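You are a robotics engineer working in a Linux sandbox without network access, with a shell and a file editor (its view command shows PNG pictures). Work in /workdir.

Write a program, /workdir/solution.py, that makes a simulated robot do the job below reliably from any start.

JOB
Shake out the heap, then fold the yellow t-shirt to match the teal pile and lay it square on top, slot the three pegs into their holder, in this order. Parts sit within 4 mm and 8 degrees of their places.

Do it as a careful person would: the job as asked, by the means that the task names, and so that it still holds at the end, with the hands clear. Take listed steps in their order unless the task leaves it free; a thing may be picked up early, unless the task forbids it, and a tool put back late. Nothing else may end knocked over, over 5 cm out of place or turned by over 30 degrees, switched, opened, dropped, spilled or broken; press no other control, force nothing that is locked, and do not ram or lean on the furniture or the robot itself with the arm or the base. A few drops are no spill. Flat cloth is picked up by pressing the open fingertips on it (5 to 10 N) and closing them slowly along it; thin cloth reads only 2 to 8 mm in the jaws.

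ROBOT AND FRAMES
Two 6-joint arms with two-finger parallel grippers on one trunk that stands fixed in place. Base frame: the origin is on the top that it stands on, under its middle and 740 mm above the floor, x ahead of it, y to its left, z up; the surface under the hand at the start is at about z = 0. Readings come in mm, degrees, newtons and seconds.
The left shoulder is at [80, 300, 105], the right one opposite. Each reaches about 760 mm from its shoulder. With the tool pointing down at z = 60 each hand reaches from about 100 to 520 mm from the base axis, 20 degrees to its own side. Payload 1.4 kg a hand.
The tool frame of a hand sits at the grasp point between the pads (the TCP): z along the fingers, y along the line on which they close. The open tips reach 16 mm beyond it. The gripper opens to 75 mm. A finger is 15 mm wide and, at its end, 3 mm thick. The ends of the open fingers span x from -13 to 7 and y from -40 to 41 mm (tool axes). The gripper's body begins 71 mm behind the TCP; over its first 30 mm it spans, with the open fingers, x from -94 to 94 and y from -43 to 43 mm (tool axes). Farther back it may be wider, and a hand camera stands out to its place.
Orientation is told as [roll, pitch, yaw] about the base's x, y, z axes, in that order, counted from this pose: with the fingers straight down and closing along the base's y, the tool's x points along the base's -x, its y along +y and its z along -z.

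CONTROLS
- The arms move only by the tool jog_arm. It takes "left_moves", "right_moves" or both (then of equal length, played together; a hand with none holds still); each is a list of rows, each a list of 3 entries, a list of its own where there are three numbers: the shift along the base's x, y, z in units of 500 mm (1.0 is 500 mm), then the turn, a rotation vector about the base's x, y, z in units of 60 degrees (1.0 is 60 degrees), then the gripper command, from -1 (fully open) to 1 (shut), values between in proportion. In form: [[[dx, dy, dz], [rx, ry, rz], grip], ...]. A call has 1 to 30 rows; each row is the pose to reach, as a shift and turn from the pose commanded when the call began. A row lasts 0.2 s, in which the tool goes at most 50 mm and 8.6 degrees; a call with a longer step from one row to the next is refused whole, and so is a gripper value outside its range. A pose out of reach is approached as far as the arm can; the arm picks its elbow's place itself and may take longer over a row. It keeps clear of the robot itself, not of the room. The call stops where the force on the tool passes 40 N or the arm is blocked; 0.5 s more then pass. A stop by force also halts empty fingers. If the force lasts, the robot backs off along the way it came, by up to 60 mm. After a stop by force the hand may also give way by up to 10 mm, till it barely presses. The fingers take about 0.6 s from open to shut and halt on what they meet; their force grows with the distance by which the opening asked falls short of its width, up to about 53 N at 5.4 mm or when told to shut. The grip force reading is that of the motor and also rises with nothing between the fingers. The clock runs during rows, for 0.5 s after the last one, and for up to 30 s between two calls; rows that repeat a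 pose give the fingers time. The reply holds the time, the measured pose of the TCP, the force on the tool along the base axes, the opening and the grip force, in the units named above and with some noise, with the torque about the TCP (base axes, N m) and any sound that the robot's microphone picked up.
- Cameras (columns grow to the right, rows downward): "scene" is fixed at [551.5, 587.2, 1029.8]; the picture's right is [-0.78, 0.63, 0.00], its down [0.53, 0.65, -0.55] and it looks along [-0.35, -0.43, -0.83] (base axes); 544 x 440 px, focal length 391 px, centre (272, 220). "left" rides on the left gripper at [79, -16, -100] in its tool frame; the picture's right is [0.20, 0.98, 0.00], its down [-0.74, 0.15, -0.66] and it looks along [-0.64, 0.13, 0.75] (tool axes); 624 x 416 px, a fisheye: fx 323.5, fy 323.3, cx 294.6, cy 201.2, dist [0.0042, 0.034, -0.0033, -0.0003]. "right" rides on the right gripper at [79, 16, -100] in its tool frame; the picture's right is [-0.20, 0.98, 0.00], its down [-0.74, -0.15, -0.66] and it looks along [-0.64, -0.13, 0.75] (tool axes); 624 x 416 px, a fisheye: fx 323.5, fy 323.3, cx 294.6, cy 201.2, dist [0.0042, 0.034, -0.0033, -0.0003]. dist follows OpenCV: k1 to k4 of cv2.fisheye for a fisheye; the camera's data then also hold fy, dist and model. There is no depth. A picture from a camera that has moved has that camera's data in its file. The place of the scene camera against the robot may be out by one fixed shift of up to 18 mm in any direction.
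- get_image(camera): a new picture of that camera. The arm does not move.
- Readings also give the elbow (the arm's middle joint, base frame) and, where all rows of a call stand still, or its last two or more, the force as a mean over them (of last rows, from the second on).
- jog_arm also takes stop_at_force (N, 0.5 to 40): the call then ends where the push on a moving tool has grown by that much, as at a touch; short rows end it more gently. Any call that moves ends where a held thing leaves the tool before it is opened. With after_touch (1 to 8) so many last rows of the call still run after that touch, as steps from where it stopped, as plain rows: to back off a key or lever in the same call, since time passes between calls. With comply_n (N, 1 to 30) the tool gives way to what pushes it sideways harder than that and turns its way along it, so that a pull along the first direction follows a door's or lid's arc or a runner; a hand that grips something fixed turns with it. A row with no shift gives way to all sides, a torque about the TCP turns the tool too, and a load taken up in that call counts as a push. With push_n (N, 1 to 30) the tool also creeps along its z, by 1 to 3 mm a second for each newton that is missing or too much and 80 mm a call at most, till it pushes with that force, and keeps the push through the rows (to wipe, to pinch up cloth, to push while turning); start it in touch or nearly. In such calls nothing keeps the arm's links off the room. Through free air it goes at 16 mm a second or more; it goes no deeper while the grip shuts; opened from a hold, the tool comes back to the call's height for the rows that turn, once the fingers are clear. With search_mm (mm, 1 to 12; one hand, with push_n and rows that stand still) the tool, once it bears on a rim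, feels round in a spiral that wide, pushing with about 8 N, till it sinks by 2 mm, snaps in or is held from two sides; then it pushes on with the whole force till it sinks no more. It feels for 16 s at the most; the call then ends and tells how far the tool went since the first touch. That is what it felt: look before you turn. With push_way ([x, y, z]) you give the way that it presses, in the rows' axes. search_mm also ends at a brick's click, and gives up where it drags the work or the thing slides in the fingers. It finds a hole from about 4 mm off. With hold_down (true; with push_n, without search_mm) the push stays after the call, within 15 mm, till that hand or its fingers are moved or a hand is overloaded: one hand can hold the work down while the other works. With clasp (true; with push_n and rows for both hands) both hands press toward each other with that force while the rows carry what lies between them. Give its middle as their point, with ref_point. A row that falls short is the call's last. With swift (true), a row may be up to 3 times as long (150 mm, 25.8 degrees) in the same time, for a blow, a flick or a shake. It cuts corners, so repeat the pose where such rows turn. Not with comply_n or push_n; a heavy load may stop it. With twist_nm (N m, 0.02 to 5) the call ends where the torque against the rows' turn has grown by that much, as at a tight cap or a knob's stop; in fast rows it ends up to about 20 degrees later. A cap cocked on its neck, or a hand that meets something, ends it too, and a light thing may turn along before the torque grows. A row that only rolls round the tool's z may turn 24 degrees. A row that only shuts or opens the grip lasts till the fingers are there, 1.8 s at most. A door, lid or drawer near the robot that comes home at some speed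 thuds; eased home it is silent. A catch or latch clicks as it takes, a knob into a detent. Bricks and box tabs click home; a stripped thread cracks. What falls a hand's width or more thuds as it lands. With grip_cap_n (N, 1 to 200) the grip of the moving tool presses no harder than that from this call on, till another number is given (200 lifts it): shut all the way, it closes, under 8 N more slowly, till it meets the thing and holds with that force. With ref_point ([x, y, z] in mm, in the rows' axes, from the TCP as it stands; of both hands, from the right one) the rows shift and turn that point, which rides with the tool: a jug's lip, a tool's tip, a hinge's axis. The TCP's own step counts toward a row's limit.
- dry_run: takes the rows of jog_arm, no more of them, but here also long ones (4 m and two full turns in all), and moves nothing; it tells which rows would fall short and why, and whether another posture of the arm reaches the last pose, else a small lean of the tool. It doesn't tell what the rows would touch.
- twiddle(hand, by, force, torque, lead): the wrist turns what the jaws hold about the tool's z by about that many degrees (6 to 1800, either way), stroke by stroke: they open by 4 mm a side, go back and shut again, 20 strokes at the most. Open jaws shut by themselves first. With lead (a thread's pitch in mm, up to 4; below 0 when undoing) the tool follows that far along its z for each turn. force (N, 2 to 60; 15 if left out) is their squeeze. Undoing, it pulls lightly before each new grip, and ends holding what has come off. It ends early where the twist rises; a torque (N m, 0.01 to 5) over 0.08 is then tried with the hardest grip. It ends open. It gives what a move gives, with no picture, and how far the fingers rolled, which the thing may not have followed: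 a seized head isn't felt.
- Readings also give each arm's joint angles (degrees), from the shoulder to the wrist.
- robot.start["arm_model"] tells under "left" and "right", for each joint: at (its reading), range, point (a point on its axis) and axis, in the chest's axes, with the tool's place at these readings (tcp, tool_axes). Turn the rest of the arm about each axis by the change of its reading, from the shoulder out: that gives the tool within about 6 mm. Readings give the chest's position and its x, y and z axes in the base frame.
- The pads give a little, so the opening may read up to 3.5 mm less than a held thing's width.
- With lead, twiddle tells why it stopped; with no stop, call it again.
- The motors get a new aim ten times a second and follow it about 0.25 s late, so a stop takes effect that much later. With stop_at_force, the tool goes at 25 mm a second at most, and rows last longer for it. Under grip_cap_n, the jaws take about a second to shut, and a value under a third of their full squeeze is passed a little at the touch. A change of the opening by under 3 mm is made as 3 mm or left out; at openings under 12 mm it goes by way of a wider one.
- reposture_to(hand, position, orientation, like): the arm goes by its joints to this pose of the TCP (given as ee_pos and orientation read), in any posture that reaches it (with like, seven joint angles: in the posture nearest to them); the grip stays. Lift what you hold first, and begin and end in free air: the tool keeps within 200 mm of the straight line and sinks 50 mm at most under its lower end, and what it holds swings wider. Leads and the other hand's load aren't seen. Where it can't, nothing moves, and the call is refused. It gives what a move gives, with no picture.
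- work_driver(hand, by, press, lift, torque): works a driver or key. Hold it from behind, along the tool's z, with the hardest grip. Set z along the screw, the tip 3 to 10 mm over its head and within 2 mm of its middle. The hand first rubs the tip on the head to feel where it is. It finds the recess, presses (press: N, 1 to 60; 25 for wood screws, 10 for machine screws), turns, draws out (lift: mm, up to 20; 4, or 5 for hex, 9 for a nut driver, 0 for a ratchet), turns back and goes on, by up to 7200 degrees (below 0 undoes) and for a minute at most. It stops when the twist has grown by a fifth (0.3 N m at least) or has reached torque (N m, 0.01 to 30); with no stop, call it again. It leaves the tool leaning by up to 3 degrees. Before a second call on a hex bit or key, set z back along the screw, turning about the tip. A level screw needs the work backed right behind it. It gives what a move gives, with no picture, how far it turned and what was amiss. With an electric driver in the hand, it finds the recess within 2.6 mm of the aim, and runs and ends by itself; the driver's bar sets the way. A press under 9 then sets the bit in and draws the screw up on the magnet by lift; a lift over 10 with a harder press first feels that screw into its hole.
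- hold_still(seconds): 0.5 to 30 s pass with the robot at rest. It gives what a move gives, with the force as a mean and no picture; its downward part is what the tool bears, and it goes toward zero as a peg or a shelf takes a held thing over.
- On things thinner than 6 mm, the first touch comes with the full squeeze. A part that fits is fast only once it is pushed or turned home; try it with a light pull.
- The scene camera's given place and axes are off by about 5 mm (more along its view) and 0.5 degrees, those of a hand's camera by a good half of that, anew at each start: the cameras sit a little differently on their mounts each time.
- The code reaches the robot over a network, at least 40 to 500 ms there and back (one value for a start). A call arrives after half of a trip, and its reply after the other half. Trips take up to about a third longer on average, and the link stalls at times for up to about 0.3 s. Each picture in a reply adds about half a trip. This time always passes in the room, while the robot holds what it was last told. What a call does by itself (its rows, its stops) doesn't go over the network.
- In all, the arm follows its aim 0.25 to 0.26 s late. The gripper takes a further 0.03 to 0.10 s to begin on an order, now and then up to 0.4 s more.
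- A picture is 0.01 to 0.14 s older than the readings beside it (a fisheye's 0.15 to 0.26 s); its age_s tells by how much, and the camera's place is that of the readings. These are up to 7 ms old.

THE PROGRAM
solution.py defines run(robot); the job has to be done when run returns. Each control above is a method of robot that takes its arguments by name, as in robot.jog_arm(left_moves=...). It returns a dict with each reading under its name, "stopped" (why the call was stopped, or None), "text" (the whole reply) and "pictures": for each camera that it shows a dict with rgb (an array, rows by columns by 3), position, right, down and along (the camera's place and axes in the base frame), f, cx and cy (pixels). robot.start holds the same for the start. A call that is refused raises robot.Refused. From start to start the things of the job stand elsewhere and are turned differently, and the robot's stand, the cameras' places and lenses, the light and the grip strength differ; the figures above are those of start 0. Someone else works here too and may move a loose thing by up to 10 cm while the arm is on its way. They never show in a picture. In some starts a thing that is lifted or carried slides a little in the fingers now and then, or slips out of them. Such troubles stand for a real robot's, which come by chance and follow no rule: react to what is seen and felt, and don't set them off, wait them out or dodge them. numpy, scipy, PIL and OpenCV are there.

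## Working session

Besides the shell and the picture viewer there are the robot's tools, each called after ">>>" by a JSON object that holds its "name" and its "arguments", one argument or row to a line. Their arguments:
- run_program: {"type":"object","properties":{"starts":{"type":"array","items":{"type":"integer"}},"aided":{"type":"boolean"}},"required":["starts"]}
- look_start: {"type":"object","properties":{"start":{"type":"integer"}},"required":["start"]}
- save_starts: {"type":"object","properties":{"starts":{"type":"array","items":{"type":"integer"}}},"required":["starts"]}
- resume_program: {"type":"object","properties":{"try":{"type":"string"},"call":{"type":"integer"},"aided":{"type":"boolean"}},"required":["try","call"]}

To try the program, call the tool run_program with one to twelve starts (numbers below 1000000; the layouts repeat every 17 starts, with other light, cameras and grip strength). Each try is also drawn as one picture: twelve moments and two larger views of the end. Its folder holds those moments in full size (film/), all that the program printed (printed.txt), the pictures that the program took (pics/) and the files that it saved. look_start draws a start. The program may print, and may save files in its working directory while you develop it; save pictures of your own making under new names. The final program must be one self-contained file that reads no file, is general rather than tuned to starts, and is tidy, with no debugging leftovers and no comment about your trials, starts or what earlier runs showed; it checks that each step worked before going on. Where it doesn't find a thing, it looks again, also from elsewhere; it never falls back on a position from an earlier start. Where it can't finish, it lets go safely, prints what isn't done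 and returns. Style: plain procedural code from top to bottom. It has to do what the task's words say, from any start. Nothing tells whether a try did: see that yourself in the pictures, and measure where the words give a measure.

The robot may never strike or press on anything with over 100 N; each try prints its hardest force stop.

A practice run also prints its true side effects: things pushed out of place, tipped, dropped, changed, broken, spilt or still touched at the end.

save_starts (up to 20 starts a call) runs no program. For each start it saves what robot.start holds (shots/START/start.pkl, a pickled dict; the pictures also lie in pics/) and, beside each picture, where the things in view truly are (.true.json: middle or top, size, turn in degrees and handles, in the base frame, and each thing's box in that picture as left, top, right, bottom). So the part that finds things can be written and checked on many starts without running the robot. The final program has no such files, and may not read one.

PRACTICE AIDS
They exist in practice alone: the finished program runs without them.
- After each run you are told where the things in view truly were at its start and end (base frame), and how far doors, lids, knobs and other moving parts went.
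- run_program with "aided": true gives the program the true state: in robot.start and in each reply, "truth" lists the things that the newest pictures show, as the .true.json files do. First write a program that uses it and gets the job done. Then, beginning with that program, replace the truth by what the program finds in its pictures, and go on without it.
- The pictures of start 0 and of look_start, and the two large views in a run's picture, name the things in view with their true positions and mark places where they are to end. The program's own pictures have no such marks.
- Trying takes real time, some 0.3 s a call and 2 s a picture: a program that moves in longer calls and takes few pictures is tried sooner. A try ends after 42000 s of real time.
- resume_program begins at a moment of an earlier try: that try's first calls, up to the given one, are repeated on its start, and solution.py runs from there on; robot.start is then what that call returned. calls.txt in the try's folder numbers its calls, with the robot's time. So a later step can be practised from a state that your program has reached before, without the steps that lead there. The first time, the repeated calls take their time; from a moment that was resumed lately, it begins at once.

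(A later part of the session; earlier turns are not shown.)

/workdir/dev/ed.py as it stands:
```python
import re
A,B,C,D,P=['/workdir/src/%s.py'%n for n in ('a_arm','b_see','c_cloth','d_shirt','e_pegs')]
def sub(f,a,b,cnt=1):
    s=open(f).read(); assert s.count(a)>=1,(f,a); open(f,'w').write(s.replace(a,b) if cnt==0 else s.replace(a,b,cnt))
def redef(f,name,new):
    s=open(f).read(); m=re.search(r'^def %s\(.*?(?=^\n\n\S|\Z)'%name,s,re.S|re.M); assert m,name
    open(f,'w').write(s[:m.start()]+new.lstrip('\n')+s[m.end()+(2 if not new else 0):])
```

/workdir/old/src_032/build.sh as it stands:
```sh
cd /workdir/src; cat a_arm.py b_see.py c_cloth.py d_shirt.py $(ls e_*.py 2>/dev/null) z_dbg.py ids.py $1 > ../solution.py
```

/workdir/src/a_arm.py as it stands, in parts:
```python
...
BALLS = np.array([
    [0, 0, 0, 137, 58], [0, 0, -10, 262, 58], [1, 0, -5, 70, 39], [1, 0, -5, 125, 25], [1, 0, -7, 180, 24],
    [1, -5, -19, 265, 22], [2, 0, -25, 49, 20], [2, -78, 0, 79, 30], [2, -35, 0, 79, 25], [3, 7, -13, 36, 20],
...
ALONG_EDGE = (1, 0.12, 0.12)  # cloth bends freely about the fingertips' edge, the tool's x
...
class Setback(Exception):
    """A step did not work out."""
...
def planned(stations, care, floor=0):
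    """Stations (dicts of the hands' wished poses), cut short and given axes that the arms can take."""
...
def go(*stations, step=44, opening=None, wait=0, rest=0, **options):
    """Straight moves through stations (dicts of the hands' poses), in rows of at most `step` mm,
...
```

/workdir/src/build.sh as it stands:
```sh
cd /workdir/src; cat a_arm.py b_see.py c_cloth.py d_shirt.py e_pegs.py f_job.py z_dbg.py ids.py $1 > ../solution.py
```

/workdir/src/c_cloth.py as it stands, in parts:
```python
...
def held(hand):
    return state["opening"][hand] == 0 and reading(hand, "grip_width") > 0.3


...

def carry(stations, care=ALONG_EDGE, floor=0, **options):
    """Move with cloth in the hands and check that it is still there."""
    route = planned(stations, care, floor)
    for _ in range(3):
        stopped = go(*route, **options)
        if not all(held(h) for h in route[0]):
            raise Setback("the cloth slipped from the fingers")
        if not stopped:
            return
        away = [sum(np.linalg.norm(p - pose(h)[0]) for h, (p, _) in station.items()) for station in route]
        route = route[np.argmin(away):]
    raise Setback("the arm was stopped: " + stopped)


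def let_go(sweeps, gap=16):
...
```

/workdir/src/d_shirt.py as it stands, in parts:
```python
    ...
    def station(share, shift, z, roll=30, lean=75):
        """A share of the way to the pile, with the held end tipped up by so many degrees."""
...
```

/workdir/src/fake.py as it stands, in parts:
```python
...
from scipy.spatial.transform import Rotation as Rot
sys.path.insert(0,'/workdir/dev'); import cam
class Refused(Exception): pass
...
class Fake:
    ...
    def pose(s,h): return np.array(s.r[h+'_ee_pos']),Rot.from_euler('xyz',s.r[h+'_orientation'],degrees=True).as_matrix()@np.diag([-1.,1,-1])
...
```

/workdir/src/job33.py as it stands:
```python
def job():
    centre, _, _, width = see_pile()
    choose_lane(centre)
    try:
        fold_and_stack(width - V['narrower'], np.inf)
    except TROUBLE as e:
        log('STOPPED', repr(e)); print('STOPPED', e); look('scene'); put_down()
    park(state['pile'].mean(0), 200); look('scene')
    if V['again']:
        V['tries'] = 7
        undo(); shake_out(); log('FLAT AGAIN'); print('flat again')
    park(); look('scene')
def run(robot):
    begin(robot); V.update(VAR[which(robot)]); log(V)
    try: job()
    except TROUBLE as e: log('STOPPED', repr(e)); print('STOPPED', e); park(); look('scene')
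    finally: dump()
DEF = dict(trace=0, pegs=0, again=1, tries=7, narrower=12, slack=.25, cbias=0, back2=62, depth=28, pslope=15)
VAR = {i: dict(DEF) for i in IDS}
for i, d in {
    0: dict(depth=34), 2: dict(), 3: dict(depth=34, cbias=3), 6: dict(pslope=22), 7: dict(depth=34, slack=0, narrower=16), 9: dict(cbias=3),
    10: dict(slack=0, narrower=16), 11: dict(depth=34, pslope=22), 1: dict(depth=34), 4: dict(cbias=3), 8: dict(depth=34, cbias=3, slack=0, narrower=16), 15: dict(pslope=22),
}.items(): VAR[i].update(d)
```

```bash
cd /workdir; sed -n 494,535p /tmp/fk/log.txt | cut -c1-270
```

```text
    right [289.5 -57.1   2. ] err [ 0.  0. -0.] [17.16, -0.11, -1.8] F [0.3, 0.3, -0.8] w 4.9
    plan fold_and_stack.stack.take_packet 0.00 l p[292  55  47] q[-36  12 107  51 -13 -37] x[-1. -0. -0.] z[ 0.  -0.3 -1. ] s0 ex1 r p[290 -57  47] q[ 35  12 107  51  13  37] x[-1.  0.  0.] z[ 0.   0.3 -1. ] s0 ex0
#150 fold_and_stack.stack.take_packet t 235.9 wall 19  ['']
    left [291.5  55.5  47. ] err [ 0. -0.  0.] [-17.48, 0.79, -0.06] F [-1.3, -0.5, 0.3] w 4.9
    right [289.5 -57.1  47. ] err [ 0.  0. -0.] [18.78, -0.05, -1.9] F [0.3, 0.3, -0.8] w 4.9
  TRIAL [4.9, 4.9]
  stack {'left': (array([292.,  55.]), array([ 335., -431.]), 4.9), 'right': (array([290., -57.]), array([ 336., -548.]), 4.9)} span 113.0 hang 160 aside 2.0
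    plan fold_and_stack.stack.carry 0.03 l p[271  55  71] q[-39  -3 119  42 -10 -36] x[-1.   0.1 -0.2] z[ 0.2 -0.4 -0.9] s0 ex3 r p[269 -57  71] q[ 41  -1 117  45   7  39] x[-1.  -0.  -0.2] z[ 0.2  0.3 -0.9] s0 ex2
    plan fold_and_stack.stack.carry 0.06 l p[250  55  96] q[-41 -20 133  29 -12 -33] x[-0.9  0.1 -0.4] z[ 0.3 -0.6 -0.8] s0 ex6 r p[248 -57  96] q[ 48 -16 126  39   0  42] x[-0.9 -0.  -0.4] z[ 0.4  0.4 -0.9] s0 ex2
    plan fold_and_stack.stack.carry 0.01 l p[236  55 135] q[-38 -30 137  26 -20 -34] x[-0.9  0.  -0.5] z[ 0.3 -0.7 -0.6] s0 ex2 r p[234 -57 135] q[ 48 -23 124  42   1  43] x[-0.9  0.  -0.4] z[ 0.4  0.5 -0.8] s0 ex0
    plan fold_and_stack.stack.carry 0.00 l p[223  55 175] q[-35 -37 136  27 -27 -34] x[-0.9  0.  -0.5] z[ 0.3 -0.8 -0.5] s0 ex0 r p[221 -57 175] q[ 50 -25 117  50   1  45] x[-0.9  0.  -0.4] z[ 0.4  0.5 -0.8] s0 ex1
    plan fold_and_stack.stack.carry 0.00 l p[239  31 205] q[-35 -30 130  24 -32 -37] x[-0.9 -0.  -0.5] z[ 0.3 -0.8 -0.5] s0 ex0 r p[237 -82 205] q[ 43 -24 109  58   5  38] x[-0.9  0.  -0.4] z[ 0.4  0.5 -0.8] s0 ex1
    plan fold_and_stack.stack.carry 0.00 l p[254   7 235] q[-37 -24 122  23 -32 -38] x[-0.9 -0.  -0.5] z[ 0.3 -0.9 -0.4] s0 ex0 r p[ 253 -106  235] q[ 34 -22 101  65  10  31] x[-0.9  0.  -0.4] z[ 0.4  0.5 -0.8] s0 ex1
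#151 fold_and_stack.stack.carry t 238.6 wall 19  ['']
    left [254.4   6.5 235.1] err [-0. -0.  0.] [-61.75, -29.41, 0.04] F [-1.3, -0.5, 0.3] w 4.9
    right [ 252.9 -106.   234.4] err [ 0.  0. -0.] [31.3, -26.0, -2.6] F [0.3, 0.3, -0.8] w 4.9
    plan fold_and_stack.stack.carry 0.01 l p[256 -53 236] q[-46 -16 118  14 -25 -44] x[-0.9 -0.  -0.5] z[ 0.3 -0.9 -0.4] s0 ex0 r p[ 255 -166  234] q[ 23 -24  99  73  10  21] x[-0.9 -0.  -0.4] z[ 0.4  0.4 -0.8] s0 ex1
    plan fold_and_stack.stack.carry 0.02 l p[ 258 -112  236] q[-52  -6 114   5 -21 -49] x[-0.9 -0.  -0.5] z[ 0.2 -0.9 -0.4] s0 ex0 r p[ 257 -226  234] q[ 11 -25  97  80   9   9] x[-0.9 -0.  -0.4] z[ 0.4  0.2 -0.9] s0 ex1
    plan fold_and_stack.stack.carry 0.04 l p[ 259 -172  236] q[-57   4 108  -4 -19 -52] x[-0.9 -0.  -0.5] z[ 0.2 -0.9 -0.3] s0 ex0 r p[ 258 -286  234] q[ -3 -25  96  83   9  -5] x[-0.9 -0.  -0.4] z[ 0.4  0.1 -0.9] s0 ex1
    plan fold_and_stack.stack.carry 0.06 l p[ 261 -231  237] q[-61  15  99 -11 -17 -55] x[-0.9 -0.1 -0.5] z[ 0.2 -1.  -0.2] s0 ex1 r p[ 260 -346  234] q[-18 -23  95  83  10 -18] x[-0.9 -0.  -0.5] z[ 0.5  0.  -0.9] s0 ex2
    plan fold_and_stack.stack.carry 0.08 l p[ 262 -291  237] q[-63  26  88 -15 -16 -57] x[-0.9 -0.1 -0.5] z[ 0.2 -1.  -0.1] s0 ex1 r p[ 262 -407  235] q[-32 -18  92  83  12 -33] x[-0.9 -0.1 -0.4] z[ 0.4 -0.  -0.9] s0 ex1
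    plan fold_and_stack.stack.carry 0.09 l p[ 243 -339  238] q[-68  35  76 -14 -12 -58] x[-0.9 -0.1 -0.5] z[ 0.2 -1.  -0.1] s0 ex1 r p[ 243 -455  235] q[-46 -16  90  83  16 -45] x[-0.9 -0.1 -0.5] z[ 0.5 -0.1 -0.9] s0 ex2
    plan fold_and_stack.stack.carry 0.20 l p[ 224 -387  238] q[-68  49  63 -26 -23 -58] x[-0.8 -0.  -0.6] z[-0.  -1.   0.1] s0 ex5 r p[ 224 -504  235] q[-51 -21  97  72   9 -50] x[-0.9 -0.1 -0.4] z[ 0.4 -0.3 -0.8] s0 ex2
    plan fold_and_stack.stack.carry 0.36 l p[ 204 -435  239] q[-73  62  47 -32 -14 -57] x[-0.8 -0.2 -0.6] z[ 0.  -1.   0.2] s0 ex7 r p[ 205 -553  235] q[-56 -29 111  53   4 -54] x[-0.9 -0.1 -0.5] z[ 0.5 -0.6 -0.7] s0 ex4
#152 fold_and_stack.stack.carry t 242.9 wall 20  ['']
    left [ 204.  -435.5  238.7] err [-0. -0.  0.] [-106.62, -35.18, 9.89] F [-1.3, -0.5, 0.3] w 4.9
    right [ 204.6 -552.9  234.6] err [-0. -0.  0.] [-39.78, -29.88, 9.37] F [0.3, 0.3, -0.8] w 4.9
  TRUTH #153 {'centre': [347.0, 174.0, 33.0], 'corners': [[319.0, 286.0, 6.0], [253.0, 192.0, 18.0], [421.0, 75.0, 5.0], [447.0, 125.0, 1.0]], 'top_z': 115.0, 'own_corners': [[412.0, 177.0, 2.0], [357.0, 179.0, 1.0], [319.0, 272.0, 1.0], [404.0, 96.0, 6.0]], 'lies_open'
  TRUTH pile [275.0, -494.0, 39.0] 96.0
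    plan fold_and_stack.stack.carry 0.03 l p[ 205 -435  224] q[-73  61  49 -31 -13 -57] x[-0.8 -0.1 -0.6] z[ 0.1 -1.   0.2] s0 ex1 r p[ 205 -553  220] q[-56 -30 114  51   4 -54] x[-0.9 -0.1 -0.5] z[ 0.5 -0.6 -0.7] s0 ex2
    plan fold_and_stack.stack.carry 0.13 l p[ 205 -435  209] q[-73  61  49 -26 -14 -58] x[-0.8 -0.1 -0.6] z[ 0.1 -1.   0.1] s0 ex1 r p[ 206 -553  205] q[-57 -31 117  49   5 -54] x[-0.9 -0.1 -0.5] z[ 0.5 -0.5 -0.7] s0 ex3
    plan fold_and_stack.stack.carry 0.19 l p[ 206 -435  194] q[-73  63  50 -30 -15 -59] x[-0.8 -0.1 -0.5] z[ 0.  -1.   0.1] s0 ex3 r p[ 206 -553  190] q[-62 -19 107  61  15 -60] x[-0.9 -0.1 -0.4] z[ 0.5 -0.3 -0.8] s0 ex2
    plan fold_and_stack.stack.carry 0.09 l p[ 254 -434  154] q[-70  65  47 -21 -10 -59] x[-0.9 -0.1 -0.5] z[ 0.2 -1.  -0. ] s0 ex3 r p[ 254 -551  150] q[-60   0  96  70  24 -63] x[-0.9 -0.1 -0.5] z[ 0.5  0.  -0.9] s0 ex3
    plan fold_and_stack.stack.carry 0.06 l p[ 300 -432  104] q[-67  72  42 -22  -8 -59] x[-0.8 -0.2 -0.5] z[ 0.3 -1.  -0. ] s0 ex7 r p[ 301 -549  100] q[-55  17  88  72  28 -63] x[-0.9 -0.1 -0.4] z[ 0.4  0.2 -0.9] s0 ex1
    plan fold_and_stack.stack.carry 0.10 l p[ 327 -431   77] q[-66  78  36 -18  -5 -73] x[-0.9 -0.3 -0.3] z[ 0.3 -0.9 -0.1] s1 ex11 r p[ 328 -548   73] q[-50  29  77  77  25 -59] x[-0.9 -0.1 -0.3] z[ 0.3  0.3 -0.9] s0 ex1
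    plan fold_and_stack.stack.carry 0.16 l p[ 335 -431   71] q[-65  82  34 -21  -6 -87] x[-0.9 -0.3 -0. ] z[ 0.3 -0.9 -0.1] s2 ex14 r p[ 336 -548   67] q[-43  35  68  83  11 -49] x[-1.  -0.1 -0.1] z[ 0.1  0.2 -1. ] s0 ex5
#154 fold_and_stack.stack.carry t 246.6 wall 20  ['']
    left [ 335.5 -430.8   70.9] err [ 0. -0. -0.] [-86.6, -2.04, 16.92] F [-1.3, -0.5, 0.3] w 4.9
    right [ 335.5 -547.7   67.4] err [-0.  0.  0.] [12.23, -6.03, 3.19] F [0.3, 0.3, -0.8] w 4.9
    plan fold_and_stack.stack.let_go 0.06 l p[ 324 -397   84] q[-63  68  58 -30 -12 -86] x[-1.  -0.3 -0.1] z[ 0.3 -1.  -0.1] s0 ex4
    plan fold_and_stack.stack.let_go 0.00 l p[ 320 -387  140] q[-65  58  65 -29  -6 -87] x[-0.9 -0.3 -0. ] z[ 0.3 -0.9 -0.1] s0 ex0
#155 fold_and_stack.stack.let_go t 248.7 wall 20  ['']
```

```bash
cd /workdir; cat > /tmp/e3.py <<'E'
import sys; sys.path.insert(0,'/workdir/dev')
from ed import *
sub(A,"[0, 0, 0, 137, 58]","[0, 0, 0, 137, 64]")
redef(C,'carry','''
def carry(stations, care=ALONG_EDGE, floor=0, **options):
    """Move with cloth in the hands and check that it is still there; after a stop, cut on to later stations."""
    route = planned(stations, care, floor)
    for attempt in range(4):
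        stopped = go(*route, **options)
        if not all(held(h) for h in route[0]):
            raise Setback("the cloth slipped from the fingers")
        away = [max(np.linalg.norm(p - pose(h)[0]) for h, (p, _) in station.items()) for station in route]
        if not stopped or (attempt and away[-1] < 40):
            return
        route = route[min(np.argmin(away) + attempt, len(route) - 1):]
    raise Setback("the arm was stopped: " + stopped)
''')
E
python /tmp/e3.py; sed -i 's/trace=0/trace=1/; s/again=1/again=0/' src/job33.py; sh src/build.sh job33.py; for i in 1 4 11 2 7; do python src/fake.py $i | tail -1; grep -E "plan fold_and_stack.stack.carry" /tmp/fk/log.txt | sed -n '14,16p' | cut -c36-260;  awk '/plan/{ if ($3+0>0.5) print substr($0,1,230)}' /tmp/fk/log.txt | head -5; done; sed -i 's/trace=1/trace=0/; s/again=0/again=1/' src/job33.py; sh src/build.sh job33.py
```

```text
END 1 261.7 cpu 19 bad [] gap [(238.6, 25, 77, 108)]
 0.41 l p[ 204 -435  239] q[-73  61  47 -29 -14 -58] x[-0.8 -0.1 -0.6] z[ 0.  -1.   0.2] s0 ex6 r p[ 205 -553  235] q[-51 -36 119  44  -4 -51] x[-0.9 -0.2 -0.5] z[ 0.4 -0.7 -0.6] s0 ex5
 0.06 l p[ 205 -435  224] q[-74  59  49 -24 -11 -58] x[-0.8 -0.1 -0.5] z[ 0.1 -1.   0.1] s0 ex1 r p[ 205 -553  220] q[-51 -40 127  37  -5 -52] x[-0.9 -0.2 -0.5] z[ 0.5 -0.7 -0.6] s0 ex4
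 0.15 l p[ 205 -435  209] q[-73  61  49 -26 -13 -59] x[-0.8 -0.1 -0.5] z[ 0.1 -1.   0.1] s0 ex1 r p[ 206 -553  205] q[-54 -36 124  41   0 -53] x[-0.9 -0.2 -0.5] z[ 0.5 -0.6 -0.6] s0 ex4
    plan fold_and_stack.shake_out.shake_and_lay 0.65 l p[371 146 380] q[-34   3  46  83  21 -27] x[-0.6 -0.1 -0.8] z[ 0.8 -0.1 -0.6] s0 ex50 r p[384 -87 381] q[ 40   8  43  77 -20  25] x[-0.6  0.  -0.8] z[ 0.8  0.2 -0.6] s0 ex50
    plan fold_and_stack.shake_out.shake_and_lay 0.96 l p[380 125 430] q[-40   3  42  75  28 -21] x[-0.4 -0.  -0.9] z[ 0.9 -0.1 -0.4] s0 ex63 r p[ 380 -125  430] q[ 40   3  43  74 -28  21] x[-0.4  0.  -0.9] z[ 0.9  0.1 -0.4] s0 ex6
    plan fold_and_stack.shake_out.shake_and_lay 0.91 l p[380 160 430] q[-34   2  42  77  24 -18] x[-0.5 -0.  -0.9] z[ 0.9 -0.1 -0.5] s0 ex62 r p[ 380 -160  430] q[ 34   1  44  76 -24  18] x[-0.5  0.  -0.9] z[ 0.9  0.1 -0.5] s0 ex6
    plan fold_and_stack.shake_out.shake_and_lay 0.87 l p[380 195 430] q[-27  -1  43  78  19 -14] x[-0.5 -0.  -0.9] z[ 0.9 -0.1 -0.5] s0 ex61 r p[ 380 -195  430] q[ 27  -1  43  78 -19  14] x[-0.5  0.  -0.9] z[ 0.9  0.1 -0.5] s0 ex6
    plan fold_and_stack.shake_out.shake_and_lay 0.84 l p[380 220 430] q[-21  -1  43  79  15 -11] x[-0.5 -0.  -0.9] z[ 0.9 -0.1 -0.5] s0 ex61 r p[ 380 -220  430] q[ 21  -1  42  80 -15  12] x[-0.5  0.  -0.9] z[ 0.9  0.1 -0.5] s0 ex6
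END 4 250.6 cpu 21 bad [] gap []
 0.38 l p[ 206 -400  241] q[-70  52  58 -26 -24 -58] x[-0.8 -0.  -0.6] z[-0.1 -1.   0.1] s0 ex6 r p[ 206 -527  237] q[-45 -35 115  52  -9 -47] x[-0.9 -0.1 -0.4] z[ 0.4 -0.6 -0.7] s0 ex3
 0.07 l p[ 207 -400  227] q[-71  50  61 -23 -18 -58] x[-0.8 -0.  -0.5] z[ 0. -1.  0.] s0 ex0 r p[ 207 -528  222] q[-41 -42 125  42 -15 -45] x[-0.9 -0.1 -0.5] z[ 0.4 -0.7 -0.6] s0 ex2
 0.17 l p[ 207 -400  212] q[-71  51  63 -24 -18 -58] x[-0.9 -0.  -0.5] z[ 0. -1.  0.] s0 ex2 r p[ 207 -528  207] q[-43 -40 126  43 -12 -46] x[-0.9 -0.1 -0.4] z[ 0.4 -0.7 -0.6] s0 ex3
    plan fold_and_stack.shake_out.shake_and_lay 0.64 l p[374 151 380] q[-33   3  46  83  20 -28] x[-0.6 -0.1 -0.8] z[ 0.8 -0.1 -0.6] s0 ex50 r p[385 -91 381] q[ 40   8  43  77 -20  25] x[-0.6  0.  -0.8] z[ 0.8  0.2 -0.6] s0 ex50
    plan fold_and_stack.shake_out.shake_and_lay 0.96 l p[380 125 430] q[-40   3  42  75  28 -21] x[-0.5 -0.  -0.9] z[ 0.9 -0.1 -0.4] s0 ex63 r p[ 380 -125  430] q[ 40   4  41  75 -27  21] x[-0.5  0.  -0.9] z[ 0.9  0.1 -0.4] s1 ex6
    plan fold_and_stack.shake_out.shake_and_lay 0.91 l p[380 160 430] q[-34   1  42  77  25 -18] x[-0.5 -0.  -0.9] z[ 0.9 -0.1 -0.5] s0 ex62 r p[ 380 -160  430] q[ 34   1  43  76 -24  19] x[-0.5  0.  -0.9] z[ 0.9  0.1 -0.5] s0 ex6
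    plan fold_and_stack.shake_out.shake_and_lay 0.87 l p[380 195 430] q[-27  -1  43  78  20 -14] x[-0.5 -0.  -0.9] z[ 0.9 -0.1 -0.5] s0 ex61 r p[ 380 -195  430] q[ 27  -1  43  78 -20  15] x[-0.5  0.  -0.9] z[ 0.9  0.1 -0.5] s0 ex6
    plan fold_and_stack.shake_out.shake_and_lay 0.84 l p[380 220 430] q[-21  -1  42  80  16 -12] x[-0.5 -0.  -0.9] z[ 0.9 -0.  -0.5] s0 ex60 r p[ 380 -220  430] q[ 21  -1  42  80 -14  11] x[-0.5  0.  -0.9] z[ 0.9  0.1 -0.5] s0 ex6
END 11 276.8 cpu 22 bad [] gap [(75.4, 43, 43, 60)]
 0.39 l p[ 206 -409  237] q[-71  54  60 -36 -19 -58] x[-0.8 -0.1 -0.6] z[-0.  -1.   0.2] s0 ex5 r p[ 214 -529  233] q[-45 -37 118  48  -7 -51] x[-0.9 -0.2 -0.4] z[ 0.5 -0.6 -0.6] s0 ex4
 0.07 l p[ 206 -409  222] q[-72  52  63 -30 -13 -58] x[-0.8 -0.1 -0.5] z[ 0.1 -1.   0.1] s0 ex0 r p[ 215 -529  218] q[-42 -44 129  38 -12 -49] x[-0.9 -0.2 -0.5] z[ 0.5 -0.7 -0.5] s0 ex3
 0.18 l p[ 207 -409  207] q[-72  53  65 -33 -13 -59] x[-0.8 -0.1 -0.5] z[ 0.1 -1.   0.1] s0 ex1 r p[ 215 -529  203] q[-43 -41 128  40  -9 -49] x[-0.9 -0.2 -0.5] z[ 0.5 -0.7 -0.6] s0 ex2
    plan fold_and_stack.shake_out.shake_and_lay 0.65 l p[366 148 380] q[-34   2  47  83  20 -27] x[-0.6 -0.1 -0.8] z[ 0.8 -0.1 -0.6] s0 ex50 r p[379 -86 381] q[ 41   8  43  78 -21  26] x[-0.6  0.  -0.8] z[ 0.8  0.2 -0.6] s0 ex51
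    plan fold_and_stack.shake_out.shake_and_lay 0.96 l p[380 125 430] q[-41   3  42  74  29 -22] x[-0.4 -0.1 -0.9] z[ 0.9 -0.1 -0.4] s0 ex64 r p[ 380 -125  430] q[ 40   3  43  74 -29  22] x[-0.4  0.  -0.9] z[ 0.9  0.1 -0.4] s0 ex6
    plan fold_and_stack.shake_out.shake_and_lay 0.91 l p[380 160 430] q[-34   1  43  76  25 -19] x[-0.5 -0.  -0.9] z[ 0.9 -0.1 -0.5] s0 ex62 r p[ 380 -160  430] q[ 34   1  42  77 -24  19] x[-0.5  0.  -0.9] z[ 0.9  0.1 -0.5] s0 ex6
    plan fold_and_stack.shake_out.shake_and_lay 0.87 l p[380 195 430] q[-26   0  42  79  18 -14] x[-0.5 -0.  -0.9] z[ 0.9 -0.1 -0.5] s0 ex61 r p[ 380 -195  430] q[ 26  -1  43  78 -18  15] x[-0.5  0.  -0.9] z[ 0.9  0.1 -0.5] s0 ex6
    plan fold_and_stack.shake_out.shake_and_lay 0.84 l p[380 220 430] q[-20  -2  43  79  14 -11] x[-0.5 -0.  -0.9] z[ 0.9 -0.1 -0.5] s0 ex60 r p[ 380 -220  430] q[ 21  -1  43  79 -15  11] x[-0.5  0.  -0.9] z[ 0.9  0.1 -0.5] s0 ex6
END 2 300.5 cpu 17 bad [] gap [(85.5, 41, 43, 110), (164.5, 26, 67, 110), (232.0, 26, 243, 47), (234.7, 20, 70, 62), (276.5, 21, 78, 94)]
 0.40 l p[ 222 -446  239] q[-72  67  36 -27 -12 -56] x[-0.8 -0.2 -0.6] z[ 0.1 -1.   0.2] s1 ex14 r p[ 211 -574  235] q[-60 -23 105  54   7 -51] x[-0.9 -0.1 -0.5] z[ 0.5 -0.5 -0.7] s0 ex6
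 0.05 l p[ 222 -447  225] q[-73  66  42 -29  -8 -55] x[-0.8 -0.2 -0.6] z[ 0.1 -1.   0.2] s0 ex6 r p[ 211 -575  221] q[-61 -22 107  54   9 -52] x[-0.9 -0.1 -0.5] z[ 0.5 -0.5 -0.7] s0 ex2
 0.10 l p[ 223 -446  210] q[-73  67  42 -31 -11 -56] x[-0.8 -0.2 -0.6] z[ 0.1 -1.   0.2] s0 ex9 r p[ 211 -575  206] q[-65 -12  98  65  17 -57] x[-0.9 -0.  -0.5] z[ 0.5 -0.3 -0.8] s0 ex2
    plan fold_and_stack.shake_out.shake_and_lay 0.67 l p[362 145 381] q[-36   2  48  83  23 -27] x[-0.6 -0.1 -0.8] z[ 0.8 -0.1 -0.6] s0 ex53 r p[378 -85 381] q[ 41   8  43  78 -21  26] x[-0.6  0.  -0.8] z[ 0.8  0.2 -0.6] s0 ex51
    plan fold_and_stack.shake_out.shake_and_lay 0.96 l p[380 125 430] q[-41   3  42  75  29 -21] x[-0.4 -0.  -0.9] z[ 0.9 -0.1 -0.4] s0 ex63 r p[ 380 -125  430] q[ 40   3  42  75 -29  22] x[-0.4  0.  -0.9] z[ 0.9  0.1 -0.4] s0 ex6
    plan fold_and_stack.shake_out.shake_and_lay 0.91 l p[380 160 430] q[-34   1  43  76  24 -18] x[-0.5 -0.  -0.9] z[ 0.9 -0.1 -0.5] s0 ex62 r p[ 380 -160  430] q[ 34   1  43  76 -24  18] x[-0.5  0.  -0.9] z[ 0.9  0.1 -0.5] s0 ex6
    plan fold_and_stack.shake_out.shake_and_lay 0.87 l p[380 195 430] q[-27   0  42  79  20 -15] x[-0.5 -0.  -0.9] z[ 0.9 -0.1 -0.5] s0 ex61 r p[ 380 -195  430] q[ 27  -1  43  78 -19  15] x[-0.5  0.  -0.9] z[ 0.9  0.1 -0.5] s0 ex6
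    plan fold_and_stack.shake_out.shake_and_lay 0.84 l p[380 220 430] q[-20  -2  43  79  14 -12] x[-0.5 -0.  -0.9] z[ 0.9 -0.1 -0.5] s0 ex60 r p[ 380 -220  430] q[ 21  -1  42  80 -16  12] x[-0.5  0.  -0.9] z[ 0.9  0.  -0.5] s0 ex6
END 7 277.1 cpu 17 bad [] gap [(74.1, 49, 43, 111), (151.9, 24, 66, 110), (214.3, 28, 71, 64)]
 0.31 l p[ 225 -435  239] q[-70  66  39 -29 -19 -55] x[-0.8 -0.1 -0.6] z[ 0.  -1.   0.2] s1 ex13 r p[ 210 -550  235] q[-60 -17  96  68  12 -52] x[-0.9 -0.  -0.5] z[ 0.4 -0.4 -0.8] s0 ex4
 0.04 l p[ 226 -435  217] q[-71  66  44 -32 -18 -55] x[-0.8 -0.1 -0.6] z[ 0.  -1.   0.2] s0 ex6 r p[ 210 -551  213] q[-65  -7  88  79  21 -59] x[-0.9  0.  -0.5] z[ 0.5 -0.1 -0.9] s0 ex0
 0.18 l p[ 226 -435  195] q[-70  65  44 -23 -18 -60] x[-0.9 -0.1 -0.5] z[ 0.  -1.   0.1] s0 ex6 r p[ 211 -551  191] q[-62 -15 102  65  16 -56] x[-0.9 -0.  -0.5] z[ 0.4 -0.3 -0.9] s0 ex4
    plan fold_and_stack.shake_out.shake_and_lay 0.66 l p[365 148 380] q[-34   2  47  83  21 -28] x[-0.6 -0.1 -0.8] z[ 0.8 -0.1 -0.6] s0 ex50 r p[375 -87 381] q[ 42   8  42  80 -21  27] x[-0.6  0.  -0.8] z[ 0.8  0.2 -0.6] s0 ex51
    plan fold_and_stack.shake_out.shake_and_lay 0.96 l p[380 125 430] q[-40   3  42  75  28 -22] x[-0.5 -0.  -0.9] z[ 0.9 -0.1 -0.4] s0 ex63 r p[ 380 -125  430] q[ 41   3  43  74 -29  21] x[-0.4  0.  -0.9] z[ 0.9  0.1 -0.4] s0 ex6
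    plan fold_and_stack.shake_out.shake_and_lay 0.91 l p[380 160 430] q[-34   1  43  76  24 -19] x[-0.5 -0.  -0.9] z[ 0.9 -0.1 -0.5] s0 ex62 r p[ 380 -160  430] q[ 34   1  43  76 -24  19] x[-0.5  0.  -0.9] z[ 0.9  0.1 -0.5] s0 ex6
    plan fold_and_stack.shake_out.shake_and_lay 0.87 l p[380 195 430] q[-27   0  42  79  20 -15] x[-0.5 -0.  -0.9] z[ 0.9 -0.1 -0.5] s0 ex61 r p[ 380 -195  430] q[ 27  -1  43  78 -20  15] x[-0.5  0.  -0.9] z[ 0.9  0.1 -0.5] s0 ex6
    plan fold_and_stack.shake_out.shake_and_lay 0.84 l p[380 220 430] q[-21  -1  42  80  15 -12] x[-0.5 -0.  -0.9] z[ 0.9 -0.1 -0.5] s0 ex60 r p[ 380 -220  430] q[ 21  -2  43  79 -16  11] x[-0.5  0.  -0.9] z[ 0.9  0.1 -0.5] s0 ex6
```

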